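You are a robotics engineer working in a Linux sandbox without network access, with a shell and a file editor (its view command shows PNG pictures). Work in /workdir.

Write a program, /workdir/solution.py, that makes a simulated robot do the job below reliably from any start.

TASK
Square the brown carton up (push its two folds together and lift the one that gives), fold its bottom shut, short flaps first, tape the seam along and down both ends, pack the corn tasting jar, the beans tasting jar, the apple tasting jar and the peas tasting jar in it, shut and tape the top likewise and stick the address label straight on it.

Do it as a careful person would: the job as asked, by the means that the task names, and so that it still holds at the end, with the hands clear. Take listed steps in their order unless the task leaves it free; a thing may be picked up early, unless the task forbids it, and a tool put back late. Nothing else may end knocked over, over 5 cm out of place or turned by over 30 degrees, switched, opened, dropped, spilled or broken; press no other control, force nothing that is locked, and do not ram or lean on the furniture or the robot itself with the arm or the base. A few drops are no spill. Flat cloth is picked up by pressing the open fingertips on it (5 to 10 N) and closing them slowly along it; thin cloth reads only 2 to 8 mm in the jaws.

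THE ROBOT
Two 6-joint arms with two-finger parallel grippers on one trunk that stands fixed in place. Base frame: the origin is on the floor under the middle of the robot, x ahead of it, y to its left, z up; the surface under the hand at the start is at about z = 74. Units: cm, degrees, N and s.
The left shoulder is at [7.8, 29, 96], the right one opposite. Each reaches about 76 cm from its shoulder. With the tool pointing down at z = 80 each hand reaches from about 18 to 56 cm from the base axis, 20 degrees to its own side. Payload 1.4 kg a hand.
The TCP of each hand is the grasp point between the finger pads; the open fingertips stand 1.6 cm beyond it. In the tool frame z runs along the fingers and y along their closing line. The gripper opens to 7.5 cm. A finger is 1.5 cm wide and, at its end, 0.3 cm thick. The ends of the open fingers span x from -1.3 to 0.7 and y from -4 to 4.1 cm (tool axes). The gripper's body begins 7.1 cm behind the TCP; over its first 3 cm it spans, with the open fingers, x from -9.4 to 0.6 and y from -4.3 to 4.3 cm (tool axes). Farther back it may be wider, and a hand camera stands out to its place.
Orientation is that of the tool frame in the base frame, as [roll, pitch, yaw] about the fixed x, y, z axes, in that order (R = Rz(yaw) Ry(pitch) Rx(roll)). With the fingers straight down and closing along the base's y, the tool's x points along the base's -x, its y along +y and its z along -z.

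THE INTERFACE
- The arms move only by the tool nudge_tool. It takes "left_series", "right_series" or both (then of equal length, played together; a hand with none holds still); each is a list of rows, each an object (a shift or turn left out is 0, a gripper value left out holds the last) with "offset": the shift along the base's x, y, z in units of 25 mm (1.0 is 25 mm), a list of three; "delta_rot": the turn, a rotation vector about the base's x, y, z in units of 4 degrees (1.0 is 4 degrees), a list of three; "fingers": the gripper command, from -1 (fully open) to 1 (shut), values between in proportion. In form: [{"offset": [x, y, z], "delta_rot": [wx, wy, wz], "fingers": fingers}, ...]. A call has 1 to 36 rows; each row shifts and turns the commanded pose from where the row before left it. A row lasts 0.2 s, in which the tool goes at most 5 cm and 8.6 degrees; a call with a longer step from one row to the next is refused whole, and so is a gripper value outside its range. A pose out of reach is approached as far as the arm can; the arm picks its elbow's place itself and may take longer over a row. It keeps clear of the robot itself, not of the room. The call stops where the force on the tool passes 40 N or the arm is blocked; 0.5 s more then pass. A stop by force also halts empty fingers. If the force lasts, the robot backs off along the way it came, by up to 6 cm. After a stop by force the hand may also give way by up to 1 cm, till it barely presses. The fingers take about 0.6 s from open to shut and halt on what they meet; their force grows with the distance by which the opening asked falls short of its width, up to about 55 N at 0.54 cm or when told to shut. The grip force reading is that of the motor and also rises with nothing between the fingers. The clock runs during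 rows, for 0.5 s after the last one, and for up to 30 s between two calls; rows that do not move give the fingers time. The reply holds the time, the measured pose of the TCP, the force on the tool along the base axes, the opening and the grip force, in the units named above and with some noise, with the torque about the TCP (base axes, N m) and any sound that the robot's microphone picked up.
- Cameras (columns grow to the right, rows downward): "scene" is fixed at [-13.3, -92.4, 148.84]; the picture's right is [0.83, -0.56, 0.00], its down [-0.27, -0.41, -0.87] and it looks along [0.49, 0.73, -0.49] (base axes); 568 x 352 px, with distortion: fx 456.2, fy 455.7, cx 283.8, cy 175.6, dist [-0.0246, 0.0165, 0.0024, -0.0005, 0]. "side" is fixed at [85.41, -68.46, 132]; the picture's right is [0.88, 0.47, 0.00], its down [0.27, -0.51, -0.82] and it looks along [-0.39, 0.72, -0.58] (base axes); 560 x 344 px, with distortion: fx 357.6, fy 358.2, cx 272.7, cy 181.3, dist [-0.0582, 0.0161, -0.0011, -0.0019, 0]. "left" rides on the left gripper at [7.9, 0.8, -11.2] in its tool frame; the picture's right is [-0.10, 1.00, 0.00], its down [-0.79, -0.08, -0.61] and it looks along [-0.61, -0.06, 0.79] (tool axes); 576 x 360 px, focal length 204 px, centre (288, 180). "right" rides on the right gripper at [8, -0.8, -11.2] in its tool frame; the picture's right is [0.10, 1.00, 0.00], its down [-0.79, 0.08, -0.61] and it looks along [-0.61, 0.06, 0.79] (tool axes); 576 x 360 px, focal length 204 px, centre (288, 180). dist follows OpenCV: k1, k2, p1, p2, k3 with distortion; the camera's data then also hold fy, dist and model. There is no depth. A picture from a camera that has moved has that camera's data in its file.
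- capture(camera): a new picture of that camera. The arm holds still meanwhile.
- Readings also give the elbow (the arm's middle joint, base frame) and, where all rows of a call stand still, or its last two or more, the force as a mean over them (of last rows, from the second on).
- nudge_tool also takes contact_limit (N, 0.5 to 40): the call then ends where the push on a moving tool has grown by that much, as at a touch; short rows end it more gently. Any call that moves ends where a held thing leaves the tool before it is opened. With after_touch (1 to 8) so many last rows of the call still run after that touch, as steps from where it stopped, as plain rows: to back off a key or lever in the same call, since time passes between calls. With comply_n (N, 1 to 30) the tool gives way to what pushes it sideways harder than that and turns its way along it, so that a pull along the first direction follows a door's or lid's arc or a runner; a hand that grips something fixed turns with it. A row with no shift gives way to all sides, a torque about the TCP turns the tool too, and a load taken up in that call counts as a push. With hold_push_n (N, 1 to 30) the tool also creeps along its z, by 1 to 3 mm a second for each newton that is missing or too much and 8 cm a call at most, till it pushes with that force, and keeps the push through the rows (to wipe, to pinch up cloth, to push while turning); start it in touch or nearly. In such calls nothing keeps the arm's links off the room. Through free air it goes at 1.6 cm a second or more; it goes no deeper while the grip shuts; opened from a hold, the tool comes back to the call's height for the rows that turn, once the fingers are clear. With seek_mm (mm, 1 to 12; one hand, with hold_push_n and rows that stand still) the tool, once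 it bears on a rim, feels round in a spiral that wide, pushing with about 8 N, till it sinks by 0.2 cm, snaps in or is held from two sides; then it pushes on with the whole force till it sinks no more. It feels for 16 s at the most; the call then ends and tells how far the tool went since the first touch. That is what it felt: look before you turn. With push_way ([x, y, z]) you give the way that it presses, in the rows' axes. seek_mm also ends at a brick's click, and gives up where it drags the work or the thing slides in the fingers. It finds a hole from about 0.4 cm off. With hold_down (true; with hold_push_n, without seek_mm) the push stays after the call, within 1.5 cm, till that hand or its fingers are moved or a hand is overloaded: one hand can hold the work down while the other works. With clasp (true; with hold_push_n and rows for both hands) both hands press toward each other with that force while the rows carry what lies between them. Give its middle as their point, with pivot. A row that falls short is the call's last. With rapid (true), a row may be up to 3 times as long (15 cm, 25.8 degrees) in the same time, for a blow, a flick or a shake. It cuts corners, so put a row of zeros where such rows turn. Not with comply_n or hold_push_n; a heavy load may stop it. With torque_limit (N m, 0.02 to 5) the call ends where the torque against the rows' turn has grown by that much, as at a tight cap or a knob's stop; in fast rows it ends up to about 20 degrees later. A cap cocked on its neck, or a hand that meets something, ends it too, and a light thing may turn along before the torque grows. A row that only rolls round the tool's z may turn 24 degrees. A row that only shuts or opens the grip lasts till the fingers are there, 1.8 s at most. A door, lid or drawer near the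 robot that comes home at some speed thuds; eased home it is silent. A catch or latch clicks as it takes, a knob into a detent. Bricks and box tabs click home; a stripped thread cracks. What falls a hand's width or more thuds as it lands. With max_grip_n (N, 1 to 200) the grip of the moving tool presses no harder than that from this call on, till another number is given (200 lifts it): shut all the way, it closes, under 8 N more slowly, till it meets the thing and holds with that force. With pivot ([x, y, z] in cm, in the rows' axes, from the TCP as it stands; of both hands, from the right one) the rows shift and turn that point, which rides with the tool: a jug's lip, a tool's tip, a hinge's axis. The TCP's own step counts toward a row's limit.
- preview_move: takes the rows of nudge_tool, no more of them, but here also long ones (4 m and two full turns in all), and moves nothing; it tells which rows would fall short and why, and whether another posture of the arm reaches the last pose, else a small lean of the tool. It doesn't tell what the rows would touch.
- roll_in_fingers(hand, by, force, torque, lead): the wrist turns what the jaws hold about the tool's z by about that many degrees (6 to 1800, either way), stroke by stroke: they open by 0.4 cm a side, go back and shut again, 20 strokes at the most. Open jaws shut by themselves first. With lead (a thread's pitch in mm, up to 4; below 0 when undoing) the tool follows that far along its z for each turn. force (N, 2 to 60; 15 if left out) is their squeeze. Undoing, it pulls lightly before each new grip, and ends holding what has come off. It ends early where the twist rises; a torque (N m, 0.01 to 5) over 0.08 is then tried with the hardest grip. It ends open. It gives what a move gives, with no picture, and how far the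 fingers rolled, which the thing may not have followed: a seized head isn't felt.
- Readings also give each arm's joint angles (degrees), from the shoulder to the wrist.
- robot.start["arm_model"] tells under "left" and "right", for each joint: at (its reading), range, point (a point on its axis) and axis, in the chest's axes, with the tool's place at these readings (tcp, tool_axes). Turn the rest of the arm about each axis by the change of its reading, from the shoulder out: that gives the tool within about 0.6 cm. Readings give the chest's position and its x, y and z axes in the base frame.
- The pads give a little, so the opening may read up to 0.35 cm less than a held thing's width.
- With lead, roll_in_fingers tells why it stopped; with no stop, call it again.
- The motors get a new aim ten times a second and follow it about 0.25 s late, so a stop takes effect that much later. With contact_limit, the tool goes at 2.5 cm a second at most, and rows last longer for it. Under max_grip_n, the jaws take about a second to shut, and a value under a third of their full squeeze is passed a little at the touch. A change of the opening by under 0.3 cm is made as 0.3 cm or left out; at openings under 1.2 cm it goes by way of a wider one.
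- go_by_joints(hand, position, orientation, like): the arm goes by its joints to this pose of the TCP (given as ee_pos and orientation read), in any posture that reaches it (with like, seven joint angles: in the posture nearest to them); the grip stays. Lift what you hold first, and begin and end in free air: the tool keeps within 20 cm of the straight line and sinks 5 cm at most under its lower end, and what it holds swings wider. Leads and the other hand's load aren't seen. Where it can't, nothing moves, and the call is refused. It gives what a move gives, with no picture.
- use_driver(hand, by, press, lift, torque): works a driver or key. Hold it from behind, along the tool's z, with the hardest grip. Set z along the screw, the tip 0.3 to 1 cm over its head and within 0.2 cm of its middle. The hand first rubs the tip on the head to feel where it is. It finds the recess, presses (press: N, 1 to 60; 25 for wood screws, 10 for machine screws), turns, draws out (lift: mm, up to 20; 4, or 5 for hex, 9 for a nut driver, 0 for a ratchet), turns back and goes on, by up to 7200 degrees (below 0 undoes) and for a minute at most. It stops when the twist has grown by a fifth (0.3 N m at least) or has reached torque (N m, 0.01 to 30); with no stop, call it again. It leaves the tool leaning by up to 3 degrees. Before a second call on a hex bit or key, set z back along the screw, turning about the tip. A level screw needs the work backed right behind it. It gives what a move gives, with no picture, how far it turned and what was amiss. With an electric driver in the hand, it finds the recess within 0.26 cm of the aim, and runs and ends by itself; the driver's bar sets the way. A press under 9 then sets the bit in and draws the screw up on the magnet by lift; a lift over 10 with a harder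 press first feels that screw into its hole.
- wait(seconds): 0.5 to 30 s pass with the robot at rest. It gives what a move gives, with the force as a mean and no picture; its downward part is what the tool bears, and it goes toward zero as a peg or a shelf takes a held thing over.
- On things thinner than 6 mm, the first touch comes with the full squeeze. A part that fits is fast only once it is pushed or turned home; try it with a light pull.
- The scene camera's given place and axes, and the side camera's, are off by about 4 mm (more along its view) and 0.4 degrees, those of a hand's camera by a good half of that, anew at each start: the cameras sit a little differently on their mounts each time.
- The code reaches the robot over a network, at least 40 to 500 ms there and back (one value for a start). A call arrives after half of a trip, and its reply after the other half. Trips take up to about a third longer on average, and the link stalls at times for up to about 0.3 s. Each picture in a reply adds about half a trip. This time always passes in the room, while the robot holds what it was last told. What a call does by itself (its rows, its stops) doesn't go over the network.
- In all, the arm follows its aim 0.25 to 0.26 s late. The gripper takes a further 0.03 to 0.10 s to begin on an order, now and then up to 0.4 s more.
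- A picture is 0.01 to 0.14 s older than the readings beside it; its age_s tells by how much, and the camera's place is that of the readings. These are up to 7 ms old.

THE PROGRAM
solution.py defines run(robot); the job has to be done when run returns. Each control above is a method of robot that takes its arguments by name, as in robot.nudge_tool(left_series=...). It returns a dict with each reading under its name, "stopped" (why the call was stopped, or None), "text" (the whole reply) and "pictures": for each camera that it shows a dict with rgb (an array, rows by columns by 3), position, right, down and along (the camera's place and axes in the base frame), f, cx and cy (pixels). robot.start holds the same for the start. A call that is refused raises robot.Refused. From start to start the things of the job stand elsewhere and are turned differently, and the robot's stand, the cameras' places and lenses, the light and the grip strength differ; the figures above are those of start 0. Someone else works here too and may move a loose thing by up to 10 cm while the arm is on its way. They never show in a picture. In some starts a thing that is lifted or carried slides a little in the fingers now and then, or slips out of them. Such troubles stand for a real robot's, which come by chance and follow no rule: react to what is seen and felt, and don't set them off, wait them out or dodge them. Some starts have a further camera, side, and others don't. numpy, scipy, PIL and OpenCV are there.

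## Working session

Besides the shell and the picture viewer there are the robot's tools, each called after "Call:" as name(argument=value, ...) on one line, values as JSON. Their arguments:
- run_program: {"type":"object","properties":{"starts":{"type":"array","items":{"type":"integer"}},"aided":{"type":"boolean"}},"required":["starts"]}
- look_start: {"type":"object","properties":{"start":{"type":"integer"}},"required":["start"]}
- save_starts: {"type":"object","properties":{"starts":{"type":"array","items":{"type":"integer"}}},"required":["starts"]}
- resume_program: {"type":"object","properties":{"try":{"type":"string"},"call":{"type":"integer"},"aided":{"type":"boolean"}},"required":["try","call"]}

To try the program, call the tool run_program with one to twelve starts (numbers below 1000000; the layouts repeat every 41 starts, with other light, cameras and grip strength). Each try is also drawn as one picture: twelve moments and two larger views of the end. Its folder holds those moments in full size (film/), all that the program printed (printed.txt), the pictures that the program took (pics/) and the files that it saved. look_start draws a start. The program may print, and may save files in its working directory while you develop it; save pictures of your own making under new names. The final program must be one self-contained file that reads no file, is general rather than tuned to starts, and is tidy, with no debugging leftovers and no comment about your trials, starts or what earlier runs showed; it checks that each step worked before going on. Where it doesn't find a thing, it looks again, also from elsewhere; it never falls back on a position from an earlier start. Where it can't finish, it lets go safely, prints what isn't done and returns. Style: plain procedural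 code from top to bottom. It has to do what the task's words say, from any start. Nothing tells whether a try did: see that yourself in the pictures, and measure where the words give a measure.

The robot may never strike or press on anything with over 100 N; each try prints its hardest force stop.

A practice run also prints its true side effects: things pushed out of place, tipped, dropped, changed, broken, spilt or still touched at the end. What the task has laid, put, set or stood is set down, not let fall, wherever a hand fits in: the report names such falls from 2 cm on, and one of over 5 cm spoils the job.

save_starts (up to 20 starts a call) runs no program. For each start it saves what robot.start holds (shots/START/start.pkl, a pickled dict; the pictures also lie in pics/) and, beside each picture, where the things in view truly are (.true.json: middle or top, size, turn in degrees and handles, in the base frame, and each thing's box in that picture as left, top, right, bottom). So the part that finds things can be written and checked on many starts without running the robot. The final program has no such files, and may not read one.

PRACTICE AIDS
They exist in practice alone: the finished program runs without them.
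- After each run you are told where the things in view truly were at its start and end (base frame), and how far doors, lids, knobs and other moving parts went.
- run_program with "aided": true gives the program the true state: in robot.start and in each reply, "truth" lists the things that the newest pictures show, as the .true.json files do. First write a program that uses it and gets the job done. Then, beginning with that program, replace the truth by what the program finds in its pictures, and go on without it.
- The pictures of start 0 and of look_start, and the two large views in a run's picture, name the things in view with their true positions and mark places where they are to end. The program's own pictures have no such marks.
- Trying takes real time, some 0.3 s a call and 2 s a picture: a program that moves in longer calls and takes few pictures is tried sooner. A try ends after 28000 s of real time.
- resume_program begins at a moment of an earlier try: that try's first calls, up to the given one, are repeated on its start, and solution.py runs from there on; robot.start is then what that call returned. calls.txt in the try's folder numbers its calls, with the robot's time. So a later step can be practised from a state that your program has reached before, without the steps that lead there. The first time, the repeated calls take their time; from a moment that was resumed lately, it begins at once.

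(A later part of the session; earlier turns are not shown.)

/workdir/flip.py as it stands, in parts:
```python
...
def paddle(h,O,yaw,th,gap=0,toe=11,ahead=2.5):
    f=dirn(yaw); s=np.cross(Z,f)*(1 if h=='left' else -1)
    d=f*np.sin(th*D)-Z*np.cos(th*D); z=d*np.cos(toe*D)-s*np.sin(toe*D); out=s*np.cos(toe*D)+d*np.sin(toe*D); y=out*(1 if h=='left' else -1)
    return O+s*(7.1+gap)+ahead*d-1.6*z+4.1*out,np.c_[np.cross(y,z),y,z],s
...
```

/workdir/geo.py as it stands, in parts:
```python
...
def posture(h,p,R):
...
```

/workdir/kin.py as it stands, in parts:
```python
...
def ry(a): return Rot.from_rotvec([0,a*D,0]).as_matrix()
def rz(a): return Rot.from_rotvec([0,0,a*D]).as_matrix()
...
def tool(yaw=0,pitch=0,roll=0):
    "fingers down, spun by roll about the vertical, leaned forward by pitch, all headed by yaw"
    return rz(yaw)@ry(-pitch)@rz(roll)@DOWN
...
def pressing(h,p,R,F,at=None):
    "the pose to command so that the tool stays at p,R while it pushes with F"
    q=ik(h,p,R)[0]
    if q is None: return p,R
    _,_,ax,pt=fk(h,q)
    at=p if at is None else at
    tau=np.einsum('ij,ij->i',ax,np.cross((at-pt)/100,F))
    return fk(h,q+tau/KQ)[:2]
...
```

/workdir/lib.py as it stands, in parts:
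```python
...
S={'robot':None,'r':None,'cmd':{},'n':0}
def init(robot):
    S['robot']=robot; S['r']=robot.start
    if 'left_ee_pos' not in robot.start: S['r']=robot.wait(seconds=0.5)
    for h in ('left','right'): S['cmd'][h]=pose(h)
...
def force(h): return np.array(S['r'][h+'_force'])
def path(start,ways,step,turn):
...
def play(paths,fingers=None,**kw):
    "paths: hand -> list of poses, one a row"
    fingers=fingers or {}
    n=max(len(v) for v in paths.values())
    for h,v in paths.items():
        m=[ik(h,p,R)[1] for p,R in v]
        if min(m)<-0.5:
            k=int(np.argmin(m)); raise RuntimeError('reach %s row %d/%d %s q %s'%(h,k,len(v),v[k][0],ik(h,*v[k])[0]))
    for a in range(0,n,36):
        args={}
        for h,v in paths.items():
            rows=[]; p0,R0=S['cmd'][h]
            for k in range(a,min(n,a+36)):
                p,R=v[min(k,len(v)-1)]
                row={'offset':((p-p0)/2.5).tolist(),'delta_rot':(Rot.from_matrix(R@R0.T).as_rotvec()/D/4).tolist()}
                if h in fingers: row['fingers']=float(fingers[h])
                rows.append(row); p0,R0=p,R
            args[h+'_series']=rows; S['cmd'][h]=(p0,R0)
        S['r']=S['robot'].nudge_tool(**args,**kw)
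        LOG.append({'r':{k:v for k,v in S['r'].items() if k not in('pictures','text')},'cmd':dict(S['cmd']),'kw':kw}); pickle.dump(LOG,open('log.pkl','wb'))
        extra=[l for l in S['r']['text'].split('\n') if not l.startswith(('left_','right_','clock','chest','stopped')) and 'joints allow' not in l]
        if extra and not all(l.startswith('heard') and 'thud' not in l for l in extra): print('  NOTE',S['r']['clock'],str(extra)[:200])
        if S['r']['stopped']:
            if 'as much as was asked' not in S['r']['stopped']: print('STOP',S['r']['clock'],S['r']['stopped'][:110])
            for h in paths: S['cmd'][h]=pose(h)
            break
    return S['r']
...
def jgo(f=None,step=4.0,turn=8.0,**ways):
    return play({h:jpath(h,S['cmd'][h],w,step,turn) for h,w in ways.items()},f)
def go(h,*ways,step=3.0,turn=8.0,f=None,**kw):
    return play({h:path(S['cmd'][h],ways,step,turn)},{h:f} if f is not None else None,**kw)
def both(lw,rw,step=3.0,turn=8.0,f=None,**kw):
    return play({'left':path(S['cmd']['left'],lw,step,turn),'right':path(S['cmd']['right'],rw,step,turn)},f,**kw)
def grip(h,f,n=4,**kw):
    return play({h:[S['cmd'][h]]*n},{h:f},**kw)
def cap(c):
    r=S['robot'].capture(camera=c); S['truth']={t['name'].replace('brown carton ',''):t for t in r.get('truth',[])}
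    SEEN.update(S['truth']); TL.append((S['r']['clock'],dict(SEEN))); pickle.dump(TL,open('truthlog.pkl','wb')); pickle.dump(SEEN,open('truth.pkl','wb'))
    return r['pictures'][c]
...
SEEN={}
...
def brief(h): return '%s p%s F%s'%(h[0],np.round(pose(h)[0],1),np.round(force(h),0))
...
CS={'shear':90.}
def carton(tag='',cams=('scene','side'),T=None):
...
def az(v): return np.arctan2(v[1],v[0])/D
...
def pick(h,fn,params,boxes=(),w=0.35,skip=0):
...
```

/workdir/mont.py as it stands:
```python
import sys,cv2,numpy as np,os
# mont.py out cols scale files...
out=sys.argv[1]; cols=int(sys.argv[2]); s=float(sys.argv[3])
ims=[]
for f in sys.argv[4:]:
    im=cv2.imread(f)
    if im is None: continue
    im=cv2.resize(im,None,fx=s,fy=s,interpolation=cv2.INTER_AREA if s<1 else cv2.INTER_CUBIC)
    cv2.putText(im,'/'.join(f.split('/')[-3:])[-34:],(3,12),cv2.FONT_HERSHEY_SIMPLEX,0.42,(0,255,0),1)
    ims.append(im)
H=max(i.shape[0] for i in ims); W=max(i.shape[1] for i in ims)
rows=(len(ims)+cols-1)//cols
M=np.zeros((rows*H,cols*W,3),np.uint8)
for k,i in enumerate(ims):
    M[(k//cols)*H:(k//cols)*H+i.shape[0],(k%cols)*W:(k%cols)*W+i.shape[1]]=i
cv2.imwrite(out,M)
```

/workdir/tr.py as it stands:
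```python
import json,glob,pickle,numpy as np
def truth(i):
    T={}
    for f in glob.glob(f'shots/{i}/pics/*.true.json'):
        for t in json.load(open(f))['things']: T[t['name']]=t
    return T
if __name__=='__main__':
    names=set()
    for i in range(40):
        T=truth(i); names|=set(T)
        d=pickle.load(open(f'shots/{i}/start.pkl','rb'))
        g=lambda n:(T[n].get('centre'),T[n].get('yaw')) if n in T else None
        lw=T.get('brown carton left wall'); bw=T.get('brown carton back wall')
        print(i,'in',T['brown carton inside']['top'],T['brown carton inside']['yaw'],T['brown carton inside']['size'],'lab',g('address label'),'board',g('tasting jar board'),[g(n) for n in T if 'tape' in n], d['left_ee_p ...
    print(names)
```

Call:
resume_program(try="061_start13", call=322, aided=true)

```text
start 13: the program ran to its end; ended at 474 s after 29 calls; force stops 0; side effects: none; picture: runs/062_start13/film.png
truly, at the start (base frame, cm): brown carton middle [32.4, 1.0, 74.2], turned -92.0 degrees; corn tasting jar middle [22.3, 36.4, 77.9], turned -96.0 degrees; brown carton inside top [28.4, 1.1, 81.1], turned -92.0 degrees; beans tasting jar middle [21.3, 27.4, 77.9], turned -96.0 degrees; apple tasting jar middle [30.9, 35.4, 77.9], turned -96.0 degrees; peas tasting jar middle [29.9, 26.5, 77.9], turned -96.0 degrees; address label middle [45.7, 21.6, 81.5], turned -101.0 degrees; brown carton left bottom flap middle [24.9, 4.0, 74.8], turned to 0.0 degrees (shut 90.0, open 0.0); brown carton left wall middle [32.5, 3.7, 74.8], turned to 2.0 degrees (shut 90.0, open 0.0); brown carton front bottom flap middle [24.4, 1.3, 74.2], turned to 0.0 degrees (shut 90.0, open 0.0); brown carton left top flap middle [40.1, 3.4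, 74.8], turned to 0.0 degrees (shut 90.0, open 0.0); brown carton back bottom flap middle [23.9, -12.2, 75.0], turned to 0.0 degrees (shut 90.0, open 0.0); brown carton back wall middle [31.9, -12.5, 75.0], turned to 178.0 degrees (shut 90.0, open 0.0); brown carton front top flap middle [40.4, 0.7, 74.2], turned to 0.0 degrees (shut 90.0, open 0.0); tasting jar board middle [26.1, 31.4, 74.4], turned -96.0 degrees; brown carton back top flap middle [39.9, -12.8, 75.0], turned to 0.0 degrees (shut 90.0, open 0.0)
truly, at the end (base frame, cm): brown carton middle [38.5, -1.0, 78.7], turned -2.0 degrees; corn tasting jar middle [22.3, 36.4, 77.9], turned -96.0 degrees; brown carton inside top [38.3, -8.0, 74.8], turned -2.0 degrees; beans tasting jar middle [21.3, 27.4, 77.9], turned -96.0 degrees; apple tasting jar middle [30.9, 35.4, 77.9], turned -96.0 degrees; peas tasting jar middle [29.9, 26.5, 77.9], turned -96.0 degrees; address label middle [45.7, 21.6, 81.5], turned -101.0 degrees; brown carton back top flap middle [38.7, -14.9, 86.7], turned to 0.7 degrees (shut 90.0, open 0.0); brown carton left top flap middle [28.9, -7.7, 86.4], turned to 0.2 degrees (shut 90.0, open 0.0); brown carton front top flap middle [38.5, -1.1, 86.7], turned to 1.4 degrees (shut 90.0, open 0.0); brown carton back wall middle [38.7, -14.9, 78.7], turned to 92.8 degrees (shut 90.0, open 0.0); brown carton left wall middle [28.9, -7.7, 78.7], turned to 87.2 degrees (shut 90.0, open 0.0); brown carton right top flap middle [48.3, -8.2, 86.4], turned to -0.0 degrees (shut 90.0, open 0.0); label feeder middle [49.0, 21.0, 77.7], turned -101.0 degrees; brown carton back bottom flap middle [38.8, -11.5, 74.2], turned to 90.3 degrees (shut 90.0, open 0.0); tasting jar board middle [26.1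, 31.4, 74.4], turned -96.0 degrees
truly, parts that move: brown carton left bottom flap turns from 90 (shut) to 0 (open) degrees: 0 at the start, 0 to 93.9 on the way, 91.5 at the end; brown carton left wall turns from 90 (shut) to 0 (open) degrees: 2 at the start, 2 to 87.2 on the way, 87.2 at the end; brown carton front bottom flap turns from 90 (shut) to 0 (open) degrees: 0 at the start, 0 to 90.5 on the way, 90.4 at the end; brown carton left top flap turns from 90 (shut) to 0 (open) degrees: 0 at the start, -0.5 to 0.2 on the way, 0.2 at the end; brown carton back bottom flap turns from 90 (shut) to 0 (open) degrees: 0 at the start, 0 to 90.4 on the way, 90.3 at the end; brown carton back wall turns from 90 (shut) to 0 (open) degrees: 178 at the start, 92.8 to 178 on the way, 92.8 at the end; brown carton front top flap turns from 90 (shut) to 0 (open) degrees: 0 at the start, 0 to 1.6 on the way, 1.4 at the end; brown carton back top flap turns from 90 (shut) to 0 (open) degrees: 0 at the start, 0 to 2 on the way, 0.7 at the end
b O [40.9 -9.  83.8] a [ 0.   -0.05  1.  ] c [-1. -0.  0.] sh 87 B: r92 f90 b90 T: r0 f2 b1
l p[42.6  3.  83.2] F[-3.  6.  2.] r p[ 42.8 -21.2  83.4] F[ 1. -6.  2.]
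l p[42.6  2.8 83.4] F[-1. 12.  2.] r p[ 42.8 -21.   83.5] F[  2. -12.  -1.]
up O [41.  -8.9 90.2] a [ 0.01 -0.03  1.  ] c [-1.   -0.    0.01] sh 87 B: r92 f90 b90 T: l0 r0 f1 b1
l p[41.4  3.2 88.6] F[-1. 12. -0.] r p[ 41.7 -20.8  89. ] F[ -2. -10.  -0.]
t0 O [40.7 -8.8 89.9] a [ 0.51 -0.02  0.86] c [-0.86  0.01  0.51] sh 87 B: r91 f90 b90 T: l0 r0 f1 b1
l p[39.8  3.6 87.6] F[-2. 12. -0.] r p[ 40.1 -20.5  87.9] F[ -1. -10.   1.]
t30 O [39.8 -8.6 89.2] a [ 0.87 -0.02  0.5 ] c [-0.5   0.03  0.87] sh 87 B: l92 r90 f90 b90 T: l0 f1 b1
l p[37.6  4.1 86.4] F[-4. 11. -1.] r p[ 37.9 -20.   86.4] F[ -3. -10.   0.]
t60 O [38.7 -8.1 87.7] a [ 1.   -0.02  0.01] c [-0.01  0.02  1.  ] sh 87 B: l92 r90 f90 b90 T: f1 b1
down O [38.7 -8.  78.9] a [ 1.   -0.02  0.  ] c [-0.    0.02  1.  ] sh 87 B: l92 r90 f90 b90 T: f1 b1
l p[37.7  4.1 77.6] F[-1. 10.  1.] r p[ 38.  -19.9  77.5] F[ -1. -11.   0.]
c O [38.6 -7.9 78.7] a [ 1.   -0.03 -0.  ] c [0. 0. 1.] sh 87 B: l92 r90 f90 b90 T: f1 b1
d O [38.6 -8.  78.7] a [ 1.   -0.03 -0.  ] c [0. 0. 1.] sh 87 B: b90 T: l0 r0 f1 b1
```

```bash
cd /workdir; tail -2 runs/062_start13/calls.txt; python mont.py tmp/c.png 2 1.1 $(ls runs/062_start13/pics/*.png | tail -4); python - <<'E'
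from tr import truth
T=truth(13)
for n in T:
    if 'jar' in n: print(T[n])
E
```

```text
350 473.6 s capture
351 473.8 s capture
{'name': 'corn tasting jar', 'centre': [22.3, 36.4, 77.9], 'size': [5.2, 5.2, 6.2], 'yaw': -96.0, 'tilt': 0, 'foot_top_z': [74.8, 81.0], 'box': [255, 25, 295, 73]}
{'name': 'beans tasting jar', 'centre': [21.3, 27.4, 77.9], 'size': [5.2, 5.2, 6.2], 'yaw': -96.0, 'tilt': 0, 'foot_top_z': [74.8, 81.0], 'box': [183, 26, 233, 74]}
{'name': 'apple tasting jar', 'centre': [30.9, 35.4, 77.9], 'size': [5.2, 5.2, 6.2], 'yaw': -96.0, 'tilt': 0, 'foot_top_z': [74.8, 81.0], 'box': [262, 91, 295, 134]}
{'name': 'peas tasting jar', 'centre': [29.9, 26.5, 77.9], 'size': [5.2, 5.2, 6.2], 'yaw': -96.0, 'tilt': 0, 'foot_top_z': [74.8, 81.0], 'box': [201, 91, 242, 135]}
{'name': 'tasting jar board', 'centre': [26.1, 31.4, 74.4], 'size': [18.0, 17.0, 0.8], 'yaw': -96.0, 'tilt': 0, 'foot_top_z': [74.0, 74.8], 'box': [178, 10, 308, 129]}
```

View /workdir/tmp/c.png

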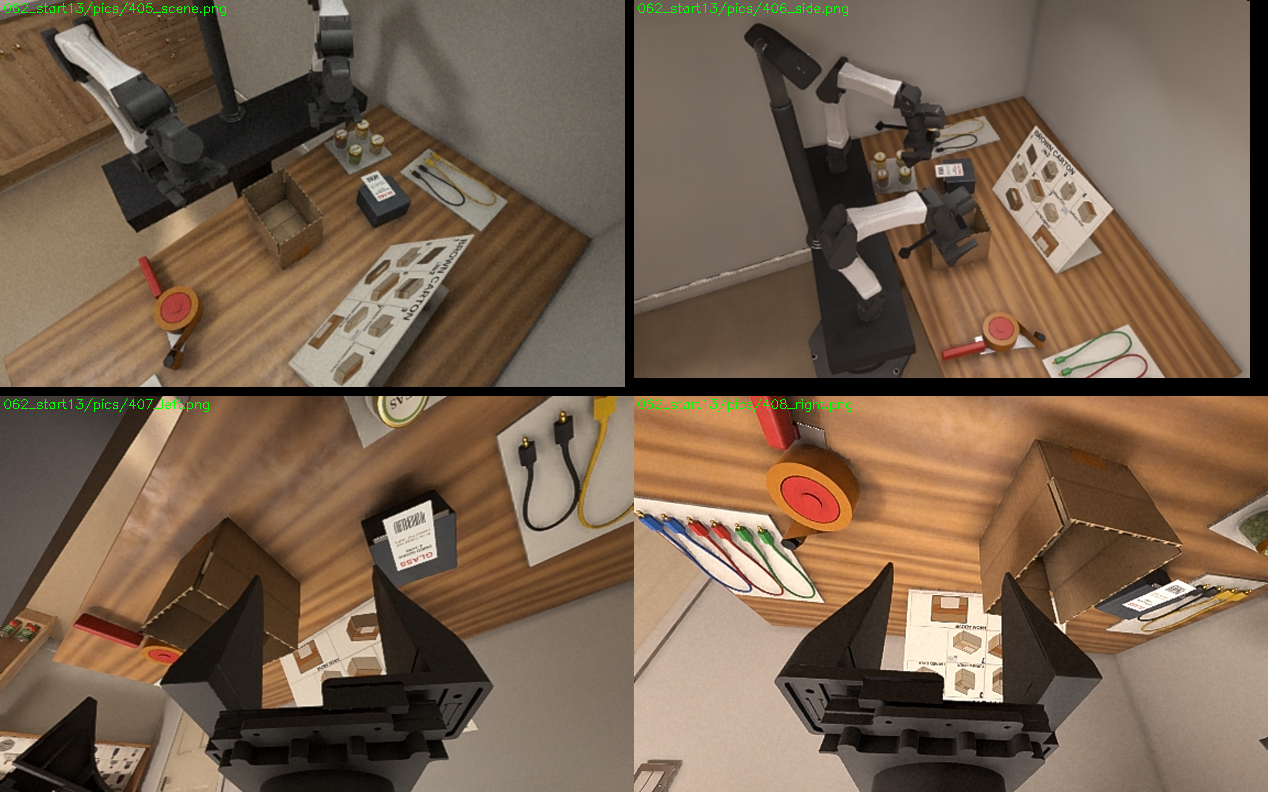

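```bash
cd /workdir; cat > tmp/pk.py <<'E'
import sys; sys.path.insert(0,'/workdir')
from geo import *
from tr import truth
for O,yaw in [((38.6,-8),-2),((38.6,-8),-20),((42,-11),-15),((36,-4),-15)]:
    for sx in (-4.2,4.2):
        for sy in (3.2,-3.2):
            p=np.array([*O,0])+rz(yaw)@[sx,sy,0]; s=''
            for z in (80,96):
                for d in (0,15,30):
                    roll=yaw-np.sign(sy)*(90-d) if sy<0 else yaw-90
                    q,m,_=posture('left',p+Z*z,tool(0,0,roll)); s+=' %4d'%m
                s+=' j5 %d j7 %d|'%(q[3],q[5])
            print(O,yaw,sx,sy,s)
worst=[]
for i in range(40):
    T=truth(i)
    for n in T:
        if n.endswith('tasting jar'):
            c=np.array(T[n]['centre']); a=np.degrees(np.arctan2(c[1]-30,c[0]-6))
            worst.append((round(float(min(posture('left',[c[0],c[1],z],tool(a,0,0))[1] for z in (80,88))),1),i,c[:2].tolist()))
print(sorted(worst)[:12])
E
python tmp/pk.py
```

```text
(38.6, -8) -2 -4.2 3.2    27   27   27 j5 60 j7 -37|  -15  -15  -15 j5 103 j7 -37|
(38.6, -8) -2 -4.2 -3.2   -22   -6    9 j5 60 j7 108|  -22   -8  -15 j5 103 j7 108|
(38.6, -8) -2 4.2 3.2    -8   -8   -8 j5 85 j7 -45|  -46  -46  -46 j5 101 j7 -45|
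(38.6, -8) -2 4.2 -3.2   -15   -2  -11 j5 84 j7 101|  -34  -40  -48 j5 100 j7 101|
(38.6, -8) -20 -4.2 3.2    29   29   29 j5 58 j7 -56|   -7   -7   -7 j5 95 j7 -56|
(38.6, -8) -20 -4.2 -3.2    -2   12   27 j5 60 j7 89|   -2   -6  -15 j5 103 j7 89|
(38.6, -8) -20 4.2 3.2   -12  -12  -12 j5 84 j7 -61|  -49  -49  -49 j5 100 j7 -61|
(38.6, -8) -20 4.2 -3.2    -3  -12  -21 j5 84 j7 85|  -41  -49  -57 j5 100 j7 85|
(42, -11) -15 -4.2 3.2     7    7    7 j5 73 j7 -52|  -31  -31  -31 j5 101 j7 -52|
(42, -11) -15 -4.2 -3.2    -7    8    1 j5 77 j7 94|  -21  -28  -36 j5 101 j7 94|
(42, -11) -15 4.2 3.2   -47  -47  -47 j5 84 j7 -57|  -81  -81  -81 j5 99 j7 -57|
(42, -11) -15 4.2 -3.2   -37  -45  -54 j5 84 j7 89|  -72  -80  -88 j5 98 j7 89|
(36, -4) -15 -4.2 3.2    38   38   38 j5 49 j7 -51|    5    5    5 j5 82 j7 -51|
(36, -4) -15 -4.2 -3.2    -7    8   23 j5 50 j7 94|   -7    6    4 j5 83 j7 94|
(36, -4) -15 4.2 3.2    23   23   23 j5 64 j7 -57|  -15  -15  -15 j5 103 j7 -57|
(36, -4) -15 4.2 -3.2    -1   13   17 j5 67 j7 88|  -15  -15  -22 j5 102 j7 88|
[(-60.3, 20, [53.2, 3.2]), (-60.2, 37, [49.9, -1.9]), (-41.2, 20, [54.6, 12.1]), (-36.2, 5, [50.5, 4.8]), (-30.7, 34, [45.3, -1.6]), (-30.4, 21, [42.9, -4.3]), (-29.2, 37, [50.7, 7.1]), (-21.4, 5, [52.4, 13.6]), (-7.1, 0, [47.7, 7.6]), (-6.2, 34, [47.1, 7.2]), (-6.2, 37, [41.4, -1.1]), (-0.1, 20, [44.7, 4.5])]
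```

```bash
cd /workdir; cat tmp/l2.py | head -40; python tmp/l2.py | cut -c1-150
```

```text
import sys; sys.path.insert(0,'/workdir')

from lib import *
from tr import truth
def rect(c,yaw,a,b):
    u=dirn(yaw)[:2]; v=dirn(yaw+90)[:2]; t=np.linspace(-1,1,15)
    return np.array([c[:2]+u*a*i+v*b*j for i in t for j in t if abs(i)==1 or abs(j)==1])
def dist(P,c,yaw,a,b):
    d=(P-c[:2])@rz(yaw)[:2,:2]; e=np.abs(d)-[a,b]; return (np.linalg.norm(np.maximum(e,0),axis=1)+np.minimum(e.max(1),0)).min()
for s in range(40):
    T=truth(s); b=T.get('tasting jar board'); l=T.get('address label'); g=T.get('red tape gun'); i=T.get('brown carton inside')
    fy=i['yaw']; C=np.array(i['top'])+4*dirn(fy+90)+6.75*dirn(fy)
    ob=[]
    if b: ob.append((np.array(b['centre']),b['yaw'],9,8.5))
    if l: ob.append((np.array(l['centre'])+5*dirn(l['yaw']+90),l['yaw'],6,9))
    best=None
    for a in range(30,-20,-1):
        c=np.array([6,-30,0])+41*dirn(a); P=rect(c,a-26,9.9,7.1)
        if min(dist(P,*o) for o in ob)>3: best=(a,c[:2].round().astype(int).tolist(),g and round(dist(P,np.array(g['centre']),g['yaw'],15.4,6.3))); break
    f=lambda t:t and '%d,%d,%d'%(*t['centre'][:2],t['yaw'])
    print(s,'B',f(b),'L',f(l),'G',f(g),'F %d,%d,%d'%(*C[:2],fy),'W',best)
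0 B 44,13,75 L 60,15,-85 G None F 54,-19,-87 W (30, [42, -10], None)
1 B 36,15,-171 L 52,4,-99 G None F 39,-33,-58 W (26, [43, -12], None)
2 B 42,23,-170 L 57,15,-86 G None F 45,-11,-93 W (30, [42, -10], None)
3 B 33,10,91 L 49,12,-108 G None F 37,-22,-67 W (30, [42, -10], None)
4 B 39,31,13 L 55,15,-82 G 44,-42,17 F 49,-15,-89 W (30, [42, -10], 17)
5 B 47,10,-102 L 63,8,-93 G None F 52,-23,-101 W (28, [42, -11], None)
6 B 31,19,11 L 46,16,-91 G None F 31,-8,-128 W (30, [42, -10], None)
7 B 39,17,-91 L 56,12,-79 G None F 42,-14,-77 W (30, [42, -10], None)
8 B 36,23,125 L 53,15,-88 G None F 50,-17,-66 W (30, [42, -10], None)
9 B 36,25,-100 L 51,14,-93 G None F 36,-15,-117 W (30, [42, -10], None)
10 B 42,20,179 L 56,12,-97 G None F 44,-17,-142 W (30, [42, -10], None)
11 B 32,20,-95 L 51,8,-113 G None F 38,-18,-53 W (30, [42, -10], None)
12 B 35,18,90 L 49,17,-91 G None F 46,-20,-100 W (30, [42, -10], None)
13 B 26,31,-96 L 45,21,-101 G None F 32,-5,-92 W (30, [42, -10], None)
14 B 33,20,-88 L 48,13,-113 G None F 42,-22,-87 W (30, [42, -10], None)
15 B 31,19,82 L 47,18,-91 G None F 43,-19,-58 W (30, [42, -10], None)
16 B 37,19,63 L 55,8,-78 G 38,-44,-15 F 35,-16,-132 W (30, [42, -10], 18)
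17 B 33,17,86 L 51,8,-75 G None F 41,-29,-74 W (30, [42, -10], None)
18 B 37,12,-180 L 53,8,-100 G None F 36,-24,-101 W (30, [42, -10], None)
19 B 31,12,7 L 47,0,-83 G None F 37,-31,-99 W (17, [45, -18], None)
20 B 49,8,-99 L 64,4,-81 G None F 51,-25,-60 W (26, [43, -12], None)
21 B 39,0,-99 L 54,2,-86 G None F 44,-30,-123 W (14, [46, -20], None)
22 B 33,14,-94 L 47,14,-87 G None F 46,-14,-80 W (30, [42, -10], None)
23 B 39,17,-83 L 55,11,-114 G None F 47,-23,-77 W (30, [42, -10], None)
24 B 40,12,-175 L 57,14,-74 G None F 49,-17,-49 W (30, [42, -10], None)
25 B 39,15,-169 L 57,15,-68 G None F 51,-17,-67 W (30, [42, -10], None)
26 B 40,24,-171 L 56,23,-101 G None F 45,-13,-117 W (30, [42, -10], None)
27 B 35,20,-180 L 52,11,-105 G None F 42,-19,-109 W (30, [42, -10], None)
28 B 37,18,168 L 53,6,-121 G None F 40,-21,-103 W (27, [43, -11], None)
29 B 36,15,106 L 51,10,-97 G None F 36,-16,-95 W (30, [42, -10], None)
30 B 27,18,-82 L 43,17,-99 G None F 39,-15,-40 W (30, [42, -10], None)
31 B 44,20,25 L 60,13,-90 G None F 48,-12,-115 W (30, [42, -10], None)
32 B 41,17,-1 L 58,13,-95 G None F 39,-14,-97 W (30, [42, -10], None)
33 B 36,22,-76 L 53,23,-69 G None F 44,-5,-119 W (30, [42, -10], None)
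34 B 42,3,-101 L 58,5,-110 G None F 49,-29,-17 W (19, [45, -17], None)
35 B 42,21,84 L 57,9,-97 G None F 52,-21,-70 W (30, [42, -10], None)
36 B 41,29,8 L 58,23,-69 G None F 52,-7,15 W (30, [42, -10], None)
37 B 46,3,85 L 62,5,-99 G None F 48,-26,-106 W (19, [45, -17], None)
38 B 36,8,108 L 54,13,-83 G None F 46,-19,-81 W (25, [43, -13], None)
39 B 26,26,16 L 47,18,-60 G None F 42,-12,-41 W (30, [42, -10], None)
```

```bash
cd /workdir; cat >> flip.py <<'E'
def carry(O,yaw,O1,yaw1,F=8,th=25):
    def P(h,O,yaw,gap=0,F=0):
        p,R,s=paddle(h,O,yaw,th,gap,ahead=1.5); return pressing(h,p,R,-F*s,at=O+7.1*s)
    def mv(*ways,**kw): both([P('left',*w) for w in ways],[P('right',*w) for w in ways],**kw)
    jgo(left=[P('left',O+Z*9,yaw,4)],right=[P('right',O+Z*9,yaw,4)],f={'left':-1,'right':-1})
    mv((O,yaw,2),(O,yaw,0),step=1.5); mv((O,yaw,0,F),step=0.4,turn=1.5)
    mv((O+Z*1.5,yaw,0,F),(O1+Z*1.5,yaw1,0,F),(O1,yaw1,0,F),step=1,turn=4)
    mv((O1,yaw1,0,0),step=0.4,turn=1.5); mv((O1,yaw1,3),(O1+Z*9,yaw1,4),step=1.5)
E
cat > pack.py <<'E'
from lib import *
def jar(n,cam='scene'):
    cap(cam); t=S['truth'].get(n) or SEEN[n]; return np.array(t['centre']),t['tilt']
def relay(n,spot):
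    c,_=jar(n); p=np.array([c[0],c[1],79.6]); a=az(p-[6,30,0]); R=tool(a,0)
    q=np.array([*spot,78.8]); R2=tool(az(q-[6,30,0]),0)
    jgo(left=[(p+Z*8,R)],f={'left':-1}); go('left',(p,R),step=1.5); grip('left',1,5); print('L grip',S['r']['left_grip_width'],end=' ')
    go('left',(p+Z*8.5,R),step=2); print(force('left'),end=' '); jgo(left=[(q+Z*9,R2)]); go('left',(q+Z*2,R2),step=2); go('left',(q,R2),step=0.5); print(brief('left'))
    grip('left',-1,4); go('left',(q+Z*9,R2),step=2.5); jgo(left=[([30,24,92],tool(-15,0))])
def place(n,O,yaw,sx,sy):
    c,_=jar(n); p=np.array([c[0],c[1],c[2]+2.1]); R=tool(az(p-[6,-30,0]),0)
    jgo(right=[([30,-5,97],tool(45,10)),(p+Z*7,R@ry(0))],f={'right':-1}); go('right',(p,R),step=1.5); grip('right',1,5); print('R grip',S['r']['right_grip_width'],jar(n),end=' ')
    A=rz(yaw); roll=yaw+(90 if sy<0 else -80); Rs=tool(0,0,roll)
    mid=np.array([O[0],O[1],96.3])+A@[-3,sy*0.8,0]; slot=np.array([O[0],O[1],80.0])+A@[sx,sy,0]
    go('right',(p+Z*7,R),step=2); jgo(right=[([28,-2,96.5],tool(50,5)),(mid,tool(30,4,roll-30))])
    go('right',(mid-Z*7,Rs),(slot+Z*8,Rs),step=1.5); print(jar(n)); go('right',(slot+Z*2,Rs),step=1.2); go('right',(slot,Rs),step=0.5); print(brief('right'),end=' ')
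    grip('right',-0.65,4); go('right',(slot+Z*8,Rs),(mid-Z*7,Rs),(mid-Z*3,Rs),step=2)
    c,t=jar(n); O2=carton('')[0]; print(n[:4],A.T@(c-O2),t)
    return O2
E
cat > solution.py <<'E'
import sys; sys.path.insert(0,'/workdir')
from lib import *
from flip import *
from pack import *
def run(robot):
    init(robot)
    O,a,b,c=carton('b')
    carry(O,az(a),np.array([41.5,-9.5,78.8]),4)
    jgo(right=[([32,-24,96],tool(15,10))])
    O,a,b,c=carton('c')
    for n,sx,sy in [('peas',4.2,3.2),('beans',4.2,-3.2),('apple',-4.2,3.2),('corn',-4.2,-3.2)]:
        n+=' tasting jar'
        relay(n,(31,9)); O=place(n,O,az(CS['a']),sx,sy)
    jgo(right=[([30,-24,96],tool(15,10))]); carton('e')
E
python dry.py 062 351
```

```text
dry: (13, "RuntimeError('jreach right [29.9 26.5 87. ] None')")
```

```bash
cd /workdir; sed -i 's/    c,_=jar(n); p=np.array(\[c\[0\],c\[1\],c\[2\]+2.1\])/    c,_=jar(n); c=c if c[1]<20 else np.array([31,9,77.1]); p=np.array([c[0],c[1],c[2]+2.1])/' pack.py; python dry.py 062 351
```

```text
dry: ok
```

Call:
resume_program(try="062_start13", call=351, aided=true)

```text
start 13: the program ran to its end; ended at 633 s after 122 calls; force stops 0; side effects: none; picture: runs/063_start13/film.png
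truly, at the start (base frame, cm): brown carton middle [32.4, 1.0, 74.2], turned -92.0 degrees; corn tasting jar middle [22.3, 36.4, 77.9], turned -96.0 degrees; brown carton inside top [28.4, 1.1, 81.1], turned -92.0 degrees; beans tasting jar middle [21.3, 27.4, 77.9], turned -96.0 degrees; apple tasting jar middle [30.9, 35.4, 77.9], turned -96.0 degrees; peas tasting jar middle [29.9, 26.5, 77.9], turned -96.0 degrees; address label middle [45.7, 21.6, 81.5], turned -101.0 degrees; brown carton left bottom flap middle [24.9, 4.0, 74.8], turned to 0.0 degrees (shut 90.0, open 0.0); brown carton left wall middle [32.5, 3.7, 74.8], turned to 2.0 degrees (shut 90.0, open 0.0); brown carton front bottom flap middle [24.4, 1.3, 74.2], turned to 0.0 degrees (shut 90.0, open 0.0); brown carton left top flap middle [40.1, 3.4, 74.8], turned to 0.0 degrees (shut 90.0, open 0.0); brown carton back bottom flap middle [23.9, -12.2, 75.0], turned to 0.0 degrees (shut 90.0, open 0.0); brown carton back wall middle [31.9, -12.5, 75.0], turned to 178.0 degrees (shut 90.0, open 0.0); brown carton front top flap middle [40.4, 0.7, 74.2], turned to 0.0 degrees (shut 90.0, open 0.0); tasting jar board middle [26.1, 31.4, 74.4], turned -96.0 degrees; brown carton back top flap middle [39.9, -12.8, 75.0], turned to 0.0 degrees (shut 90.0, open 0.0)
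truly, at the end (base frame, cm): brown carton middle [41.0, -2.9, 78.7], turned 4.0 degrees; corn tasting jar middle [22.3, 36.4, 77.9], turned -96.0 degrees; brown carton inside top [41.5, -9.8, 74.8], turned 4.0 degrees; beans tasting jar middle [21.3, 27.4, 77.9], turned -96.0 degrees; apple tasting jar middle [30.9, 35.4, 77.9], turned -96.0 degrees; peas tasting jar middle [31.3, 9.0, 77.1], turned -128.0 degrees; address label middle [45.7, 21.6, 81.5], turned -101.0 degrees; brown carton front top flap middle [41.0, -3.0, 86.7], turned to 1.4 degrees (shut 90.0, open 0.0); label feeder middle [49.0, 21.0, 77.7], turned -101.0 degrees; brown carton left top flap middle [32.1, -10.5, 86.4], turned to 0.2 degrees (shut 90.0, open 0.0); brown carton right top flap middle [51.5, -9.1, 86.4], turned to -0.9 degrees (shut 90.0, open 0.0); tasting jar board middle [26.1, 31.4, 74.4], turned -96.0 degrees; brown carton left wall middle [32.1, -10.5, 78.7], turned to 87.2 degrees (shut 90.0, open 0.0); brown carton front bottom flap middle [41.2, -6.3, 74.2], turned to 90.4 degrees (shut 90.0, open 0.0); black hose plug middle [46.6, 38.8, 75.6], turned -31.0 degrees; brown carton back top flap middle [42.6, -16.6, 86.7], turned to 1.5 degrees (shut 90.0, open 0.0)
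truly, parts that move: brown carton left bottom flap turns from 90 (shut) to 0 (open) degrees: 0 at the start, 0 to 91.5 on the way, 91 at the end; brown carton left wall turns from 90 (shut) to 0 (open) degrees: 2 at the start, 2 to 87.2 on the way, 87.2 at the end; brown carton front bottom flap turns from 90 (shut) to 0 (open) degrees: 0 at the start, 0 to 90.4 on the way, 90.4 at the end; brown carton left top flap turns from 90 (shut) to 0 (open) degrees: 0 at the start, 0 to 0.2 on the way, 0.2 at the end; brown carton back bottom flap turns from 90 (shut) to 0 (open) degrees: 0 at the start, 0 to 90.3 on the way, 90.3 at the end; brown carton back wall turns from 90 (shut) to 0 (open) degrees: 178 at the start, 92.8 to 178 on the way, 92.8 at the end; brown carton front top flap turns from 90 (shut) to 0 (open) degrees: 0 at the start, 0 to 2.5 on the way, 1.4 at the end; brown carton back top flap turns from 90 (shut) to 0 (open) degrees: 0 at the start, 0 to 2 on the way, 1.5 at the end
s the arm can: row 6 (row 6: the arm would meet the other arm; short by 3.5 cm and 7.0 degrees)']
l p[36.   8.6 89.5] F[-0. -1.  1.]
  NOTE 577.9 ['left hand out of reach, approached as far as the arm can: row 4 (row 4: the arm would meet the other arm; short by 0.3 cm and 0.0 degrees)']
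  NOTE 582.5 ['right hand out of reach, approached as far as the arm can: row 10 (row 10: joint 4 at its end (1 is at the shoulder); short by 1.2 cm and 1.0 degrees)']
R grip 0.0 (array([30.9, 35.4, 77.9]), 0)   NOTE 588.4 ['right hand out of reach, approached as far as the arm can: row 1 (row 1: joint 4 at its end (1 is at the shoulder); short by 2.8 cm and 1.0 degrees)']
(array([30.9, 35.4, 77.9]), 0)
r p[22.7  7.6 88. ] F[-1.  0.  0.]  O [41.8 -9.8 78.7] a [1.   0.07 0.  ] c [-0.  0.  1.] sh 87 B: l91 f90 T: l0 f1 b2
appl [-7.66 45.83 -0.84] 0
L grip 0.0 [ 0.6  0.4 -1. ]   NOTE 607.7 ['left hand out of reach, approached as far as the arm can: row 9 (row 9: the arm would meet the other arm; short by 1.3 cm and 2.0 degrees)']
  NOTE 608.5 ['left hand out of reach, approached as far as the arm can: row 1 (row 1: the arm would meet the other arm; short by 1.7 cm and 0.0 degrees)']
  NOTE 609.3 ['left hand out of reach, approached as far as the arm can: row 1 (row 1: the arm would meet the other arm; short by 0.6 cm and 0.0 degrees)']
l p[37.2 13.6 98.6] F[1. 0. 0.]
  NOTE 612.3 ['left hand out of reach, approached as far as the arm can: row 2 (row 2: joint 4 at its end (1 is at the shoulder); short by 2.5 cm and 0.0 degrees)']
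  NOTE 613.1 ['left hand out of reach, approached as far as the arm can: row 1 (row 1: joint 4 at its end (1 is at the shoulder); short by 1.2 cm and 2.0 degrees)']
  NOTE 614.9 ['right hand out of reach, approached as far as the arm can: row 5 (row 5: the arm would meet the other arm; short by 0.4 cm and 4.0 degrees)']
R grip 0.0 (array([22.3, 36.4, 77.9]), 0)   NOTE 621.1 ['right hand out of reach, approached as far as the arm can: row 2 (row 2: joint 4 at its end (1 is at the shoulder); short by 4.0 cm and 2.0 degrees)']
(array([22.3, 36.4, 77.9]), 0)
r p[19.   5.8 89.4] F[ 0.  0. -0.]  O [41.8 -9.8 78.7] a [ 1.    0.07 -0.  ] c [0. 0. 1.] sh 87 B: l91 f90 T: l0 r-1 f1 b2
corn [-16.12  47.46  -0.83] 0
  NOTE 633.0 ['right hand out of reach, approached as far as the arm can: row 9 (row 9: joint 4 at its end (1 is at the shoulder); short by 0.6 cm and 4.0 degrees)']
e O [41.8 -9.8 78.7] a [1.   0.07 0.  ] c [-0. -0.  1.] sh 87 B: f90 T: l0 r-1 f1 b2
```

```bash
cd /workdir; head -14 runs/063_start13/printed.txt | cut -c1-220; sed -n '352,380p' runs/063_start13/calls.txt | tr '\n' ';' | sed 's/nudge_tool/n/g'
```

```text
b O [38.6 -8.  78.7] a [ 1.   -0.03 -0.  ] c [0. 0. 1.] sh 87 B: b90 T: l0 r0 f1 b1
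c O [41.5 -9.6 78.7] a [ 1.    0.05 -0.  ] c [ 0. -0.  1.] sh 87 B: l91 f90 T: l0 r0 f1 b2
L grip 5.11 [-1.1  0.2 -3.2] l p[31.   8.9 78.8] F[0. 0. 1.]
  NOTE 507.7 ['right hand out of reach, approached as far as the arm can: row 10 (row 10: the arm would meet the other arm; short by 0.5 cm and 0.0 degrees)']
  NOTE 509.1 ['right hand out of reach, approached as far as the arm can: row 4 (row 4: the arm would meet the other arm; short by 1.3 cm and 0.0 degrees)']
R grip 0.0 (array([31.3,  9. , 77.1]), 0) (array([31.3,  9. , 77.1]), 0)
r p[46.  -8.7 86.2] F[1. 0. 2.]  O [41.8 -9.8 78.7] a [ 1.    0.07 -0.  ] c [-0.  0.  1.] sh 87 B:  T: l0 r-1 f1 b2
peas [-9.46 19.32 -1.61] 0
  NOTE 529.5 ["left hand out of reach, approached as far as the arm can: row 3 (row 3: the arm would meet the robot's body; short by 0.9 cm and 0.0 degrees)"]
  NOTE 530.3 ["left hand out of reach, approached as far as the arm can: row 1 (row 1: the arm would meet the robot's body; short by 1.2 cm and 0.0 degrees)"]
L grip 0.0 [-0.4  0.7 -0.4]   NOTE 536.1 ['left hand out of reach, approached as far as the arm can: row 7 (row 7: the arm would meet the other arm; short by 0.7 cm and 1.0 degrees)']
  NOTE 537.0 ['left hand out of reach, approached as far as the arm can: row 1 (row 1: the arm would meet the other arm; short by 1.3 cm and 0.0 degrees)']
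  NOTE 537.8 ['left hand out of reach, approached as far as the arm can: row 1 (row 1: the arm would meet the other arm; short by 0.3 cm and 0.0 degrees)']
l p[31.4  9.4 95.7] F[1. 1. 2.]
352 473.9 s capture;353 474.1 s capture;354 475.8 s n;355 478.2 s n;356 480.1 s n;357 482.3 s n;358 484.3 s n;359 486.7 s n;360 488.1 s n;361 488.2 s capture;362 488.3 s capture;363 488.4 s capture;364 490.5 s n;365 492.3 s n;366 494.1 s n;367 495.7 s n;368 497.3 s n;369 498.7 s n;370 500.1 s n;371 501.9 s n;372 503.3 s n;373 504.9 s n;374 505.0 s capture;375 507.7 s n;376 509.1 s n;377 511.1 s n;378 511.3 s capture;379 512.7 s n;380 517.5 s n;
```

```bash
cd /workdir; python - <<'E'
s=open('pack.py').read()
s=s.replace("a=az(p-[6,30,0]); R=tool(a,0)","a=az(p-[6,30,0]); R=tool(a,0,pick('left',lambda r:[(p,tool(a,0,r)),(p+Z*8.5,tool(a,0,r))],[(r,) for r in range(-90,91,15)],w=7.5)[0])")
s=s.replace("[([30,24,92],tool(-15,0))]","[([29,43,96],tool(30,15))]")
s=s.replace("    return O2\n","    jgo(right=[([30,-20,97],tool(25,12))])\n    return O2\n")
open('pack.py','w').write(s)
s=open('lib.py').read()
s=s.replace("print('  NOTE',S['r']['clock'],str(extra)[:200])","print('  NOTE',S['r']['clock'],str(extra).replace(' hand out of reach, approached as far as the arm can','')[:120])")
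open('lib.py','w').write(s)
E
cat > solution.py <<'E'
import sys; sys.path.insert(0,'/workdir')
from lib import *
from flip import *
from pack import *
def run(robot):
    init(robot)
    O,a,b,c=carton('c')
    for n,sx,sy in [('peas',4.2,3.2),('beans',4.2,-3.2),('apple',-4.2,3.2),('corn',-4.2,-3.2)]:
        n+=' tasting jar'
        relay(n,(31,9)); O=place(n,O,az(CS['a']),sx,sy)
    carton('e')
E
python dry.py 063 362
```

```text
dry: ok
```

Call:
resume_program(try="063_start13", call=362, aided=true)

```text
start 13: the program ran to its end; ended at 666 s after 116 calls; force stops 0; side effects: none; picture: runs/064_start13/film.png
truly, at the start (base frame, cm): brown carton middle [32.4, 1.0, 74.2], turned -92.0 degrees; corn tasting jar middle [22.3, 36.4, 77.9], turned -96.0 degrees; brown carton inside top [28.4, 1.1, 81.1], turned -92.0 degrees; beans tasting jar middle [21.3, 27.4, 77.9], turned -96.0 degrees; apple tasting jar middle [30.9, 35.4, 77.9], turned -96.0 degrees; peas tasting jar middle [29.9, 26.5, 77.9], turned -96.0 degrees; address label middle [45.7, 21.6, 81.5], turned -101.0 degrees; brown carton left bottom flap middle [24.9, 4.0, 74.8], turned to 0.0 degrees (shut 90.0, open 0.0); brown carton left wall middle [32.5, 3.7, 74.8], turned to 2.0 degrees (shut 90.0, open 0.0); brown carton front bottom flap middle [24.4, 1.3, 74.2], turned to 0.0 degrees (shut 90.0, open 0.0); brown carton left top flap middle [40.1, 3.4, 74.8], turned to 0.0 degrees (shut 90.0, open 0.0); brown carton back bottom flap middle [23.9, -12.2, 75.0], turned to 0.0 degrees (shut 90.0, open 0.0); brown carton back wall middle [31.9, -12.5, 75.0], turned to 178.0 degrees (shut 90.0, open 0.0); brown carton front top flap middle [40.4, 0.7, 74.2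], turned to 0.0 degrees (shut 90.0, open 0.0); tasting jar board middle [26.1, 31.4, 74.4], turned -96.0 degrees; brown carton back top flap middle [39.9, -12.8, 75.0], turned to 0.0 degrees (shut 90.0, open 0.0)
truly, at the end (base frame, cm): brown carton middle [40.4, -4.9, 78.7], turned 13.0 degrees; corn tasting jar middle [38.9, -15.5, 77.8], turned -49.0 degrees; beans tasting jar middle [46.8, -13.7, 77.8], turned -48.0 degrees; apple tasting jar middle [39.1, -9.2, 77.8], turned 172.0 degrees; peas tasting jar middle [46.1, -8.3, 77.8], turned -176.0 degrees; address label middle [45.7, 21.6, 81.5], turned -101.0 degrees; brown carton left top flap middle [32.8, -13.8, 86.4], turned to -1.5 degrees (shut 90.0, open 0.0); brown carton back top flap middle [44.3, -18.6, 86.7], turned to -7.4 degrees (shut 90.0, open 0.0); brown carton left wall middle [32.9, -13.7, 78.7], turned to 87.1 degrees (shut 90.0, open 0.0); brown carton front top flap middle [40.4, -4.9, 86.7], turned to 1.2 degrees (shut 90.0, open 0.0); brown carton back wall middle [44.2, -18.2, 78.7], turned to 92.9 degrees (shut 90.0, open 0.0); brown carton left bottom flap middle [36.2, -12.8, 74.6], turned to 89.9 degrees (shut 90.0, open 0.0); tasting jar board middle [26.1, 31.4, 74.4], turned -96.0 degrees; brown carton right top flap middle [51.8, -9.3, 86.4], turned to -1.5 degrees (shut 90.0, open 0.0); brown carton back bottom flap middle [43.4, -14.8, 74.2], turned to 90.2 degrees (shut 90.0, open 0.0); yellow hose plug middle [45.9, 46.3, 75.6], turned -8.0 degrees
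truly, parts that move: brown carton left bottom flap turns from 90 (shut) to 0 (open) degrees: 0 at the start, 0 to 91.5 on the way, 89.9 at the end; brown carton left wall turns from 90 (shut) to 0 (open) degrees: 2 at the start, 2 to 87.2 on the way, 87.1 at the end; brown carton front bottom flap turns from 90 (shut) to 0 (open) degrees: 0 at the start, 0 to 90.4 on the way, 90.2 at the end; brown carton left top flap turns from 90 (shut) to 0 (open) degrees: 0 at the start, -2.4 to 0.2 on the way, -1.5 at the end; brown carton back bottom flap turns from 90 (shut) to 0 (open) degrees: 0 at the start, 0 to 90.3 on the way, 90.2 at the end; brown carton back wall turns from 90 (shut) to 0 (open) degrees: 178 at the start, 92.8 to 178 on the way, 92.9 at the end; brown carton front top flap turns from 90 (shut) to 0 (open) degrees: 0 at the start, 0 to 2.5 on the way, 1.2 at the end; brown carton back top flap turns from 90 (shut) to 0 (open) degrees: 0 at the start, -15.6 to 2 on the way, -7.4 at the end
c O [41.5 -9.6 78.7] a [ 1.    0.05 -0.  ] c [ 0. -0.  1.] sh 87 B: l91 f90 T: l0 r0 f1 b2
pick left 7.2 (-90,)
L grip 5.08 [ 0.2  0.4 -2.8] l p[31.   8.9 79. ] F[ 2. -1.  8.]
R grip 5.08 (array([31.9,  8.5, 77.1]), 0) (array([45.8, -7.1, 86.1]), 2)
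r p[45.6 -6.7 80.1] F[ 1. -0. -1.]  O [ 42.6 -10.5  78.7] a [ 0.98  0.18 -0.  ] c [ 0. -0.  1.] sh 87 B: l91 f90 T: l0 r-2 f1 b-1
peas [ 3.61  2.86 -0.92] 0
pick left 2.2 (-30,)
L grip 5.06 [-0.3  0.9 -3.1] l p[31.   8.9 79.1] F[ 1. -0.  4.]
R grip 5.11 (array([31.8,  8.7, 77.1]), 0) (array([ 47.3, -12.7,  86.2]), 1)
r p[ 47.4 -13.1  80.2] F[-0. -1. -1.]  O [ 43.  -10.3  78.7] a [ 0.99  0.15 -0.  ] c [0. 0. 1.] sh 87 B: l90 f90 b90 T: l0 r-2 f1 b-1
bean [ 3.73 -3.24 -0.93] 0
pick left 7.2 (-90,)
L grip 5.08 [ 0.6 -0.2 -1.4] l p[30.9  9.  79.1] F[-0.  1.  4.]
R grip 5.11 (array([31.8,  8.7, 77.1]), 0) (array([38.7, -9.2, 86. ]), 2)
r p[38.5 -8.1 80.2] F[ 0. -0. -1.]  O [ 42.6 -11.4  78.7] a [ 0.97  0.24 -0.  ] c [0. 0. 1.] sh 87 B: l90 f90 b90 T: l-1 r-2 f1 b-7
appl [-2.8   2.71 -0.93] 9
pick left 2.4 (-60,)
L grip 5.04 [-0.2 -0.1 -2. ] l p[30.9  8.9 79.1] F[-1. -0.  3.]
R grip 5.11 (array([31.7,  8.7, 77.1]), 0) (array([ 39. , -15.4,  86.1]), 2)
r p[ 39.4 -15.6  80.2] F[ 0. -0. -1.]  O [ 42.3 -11.5  78.7] a [ 0.97  0.23 -0.  ] c [0. 0. 1.] sh 87 B: l90 f90 b90 T: l-2 r-2 f1 b-7
corn [-4.25 -3.05 -0.93] 0
e O [ 42.3 -11.5  78.7] a [ 0.97  0.23 -0.  ] c [0. 0. 1.] sh 87 B: l90 b90 T: l-2 r-2 f1 b-7
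```

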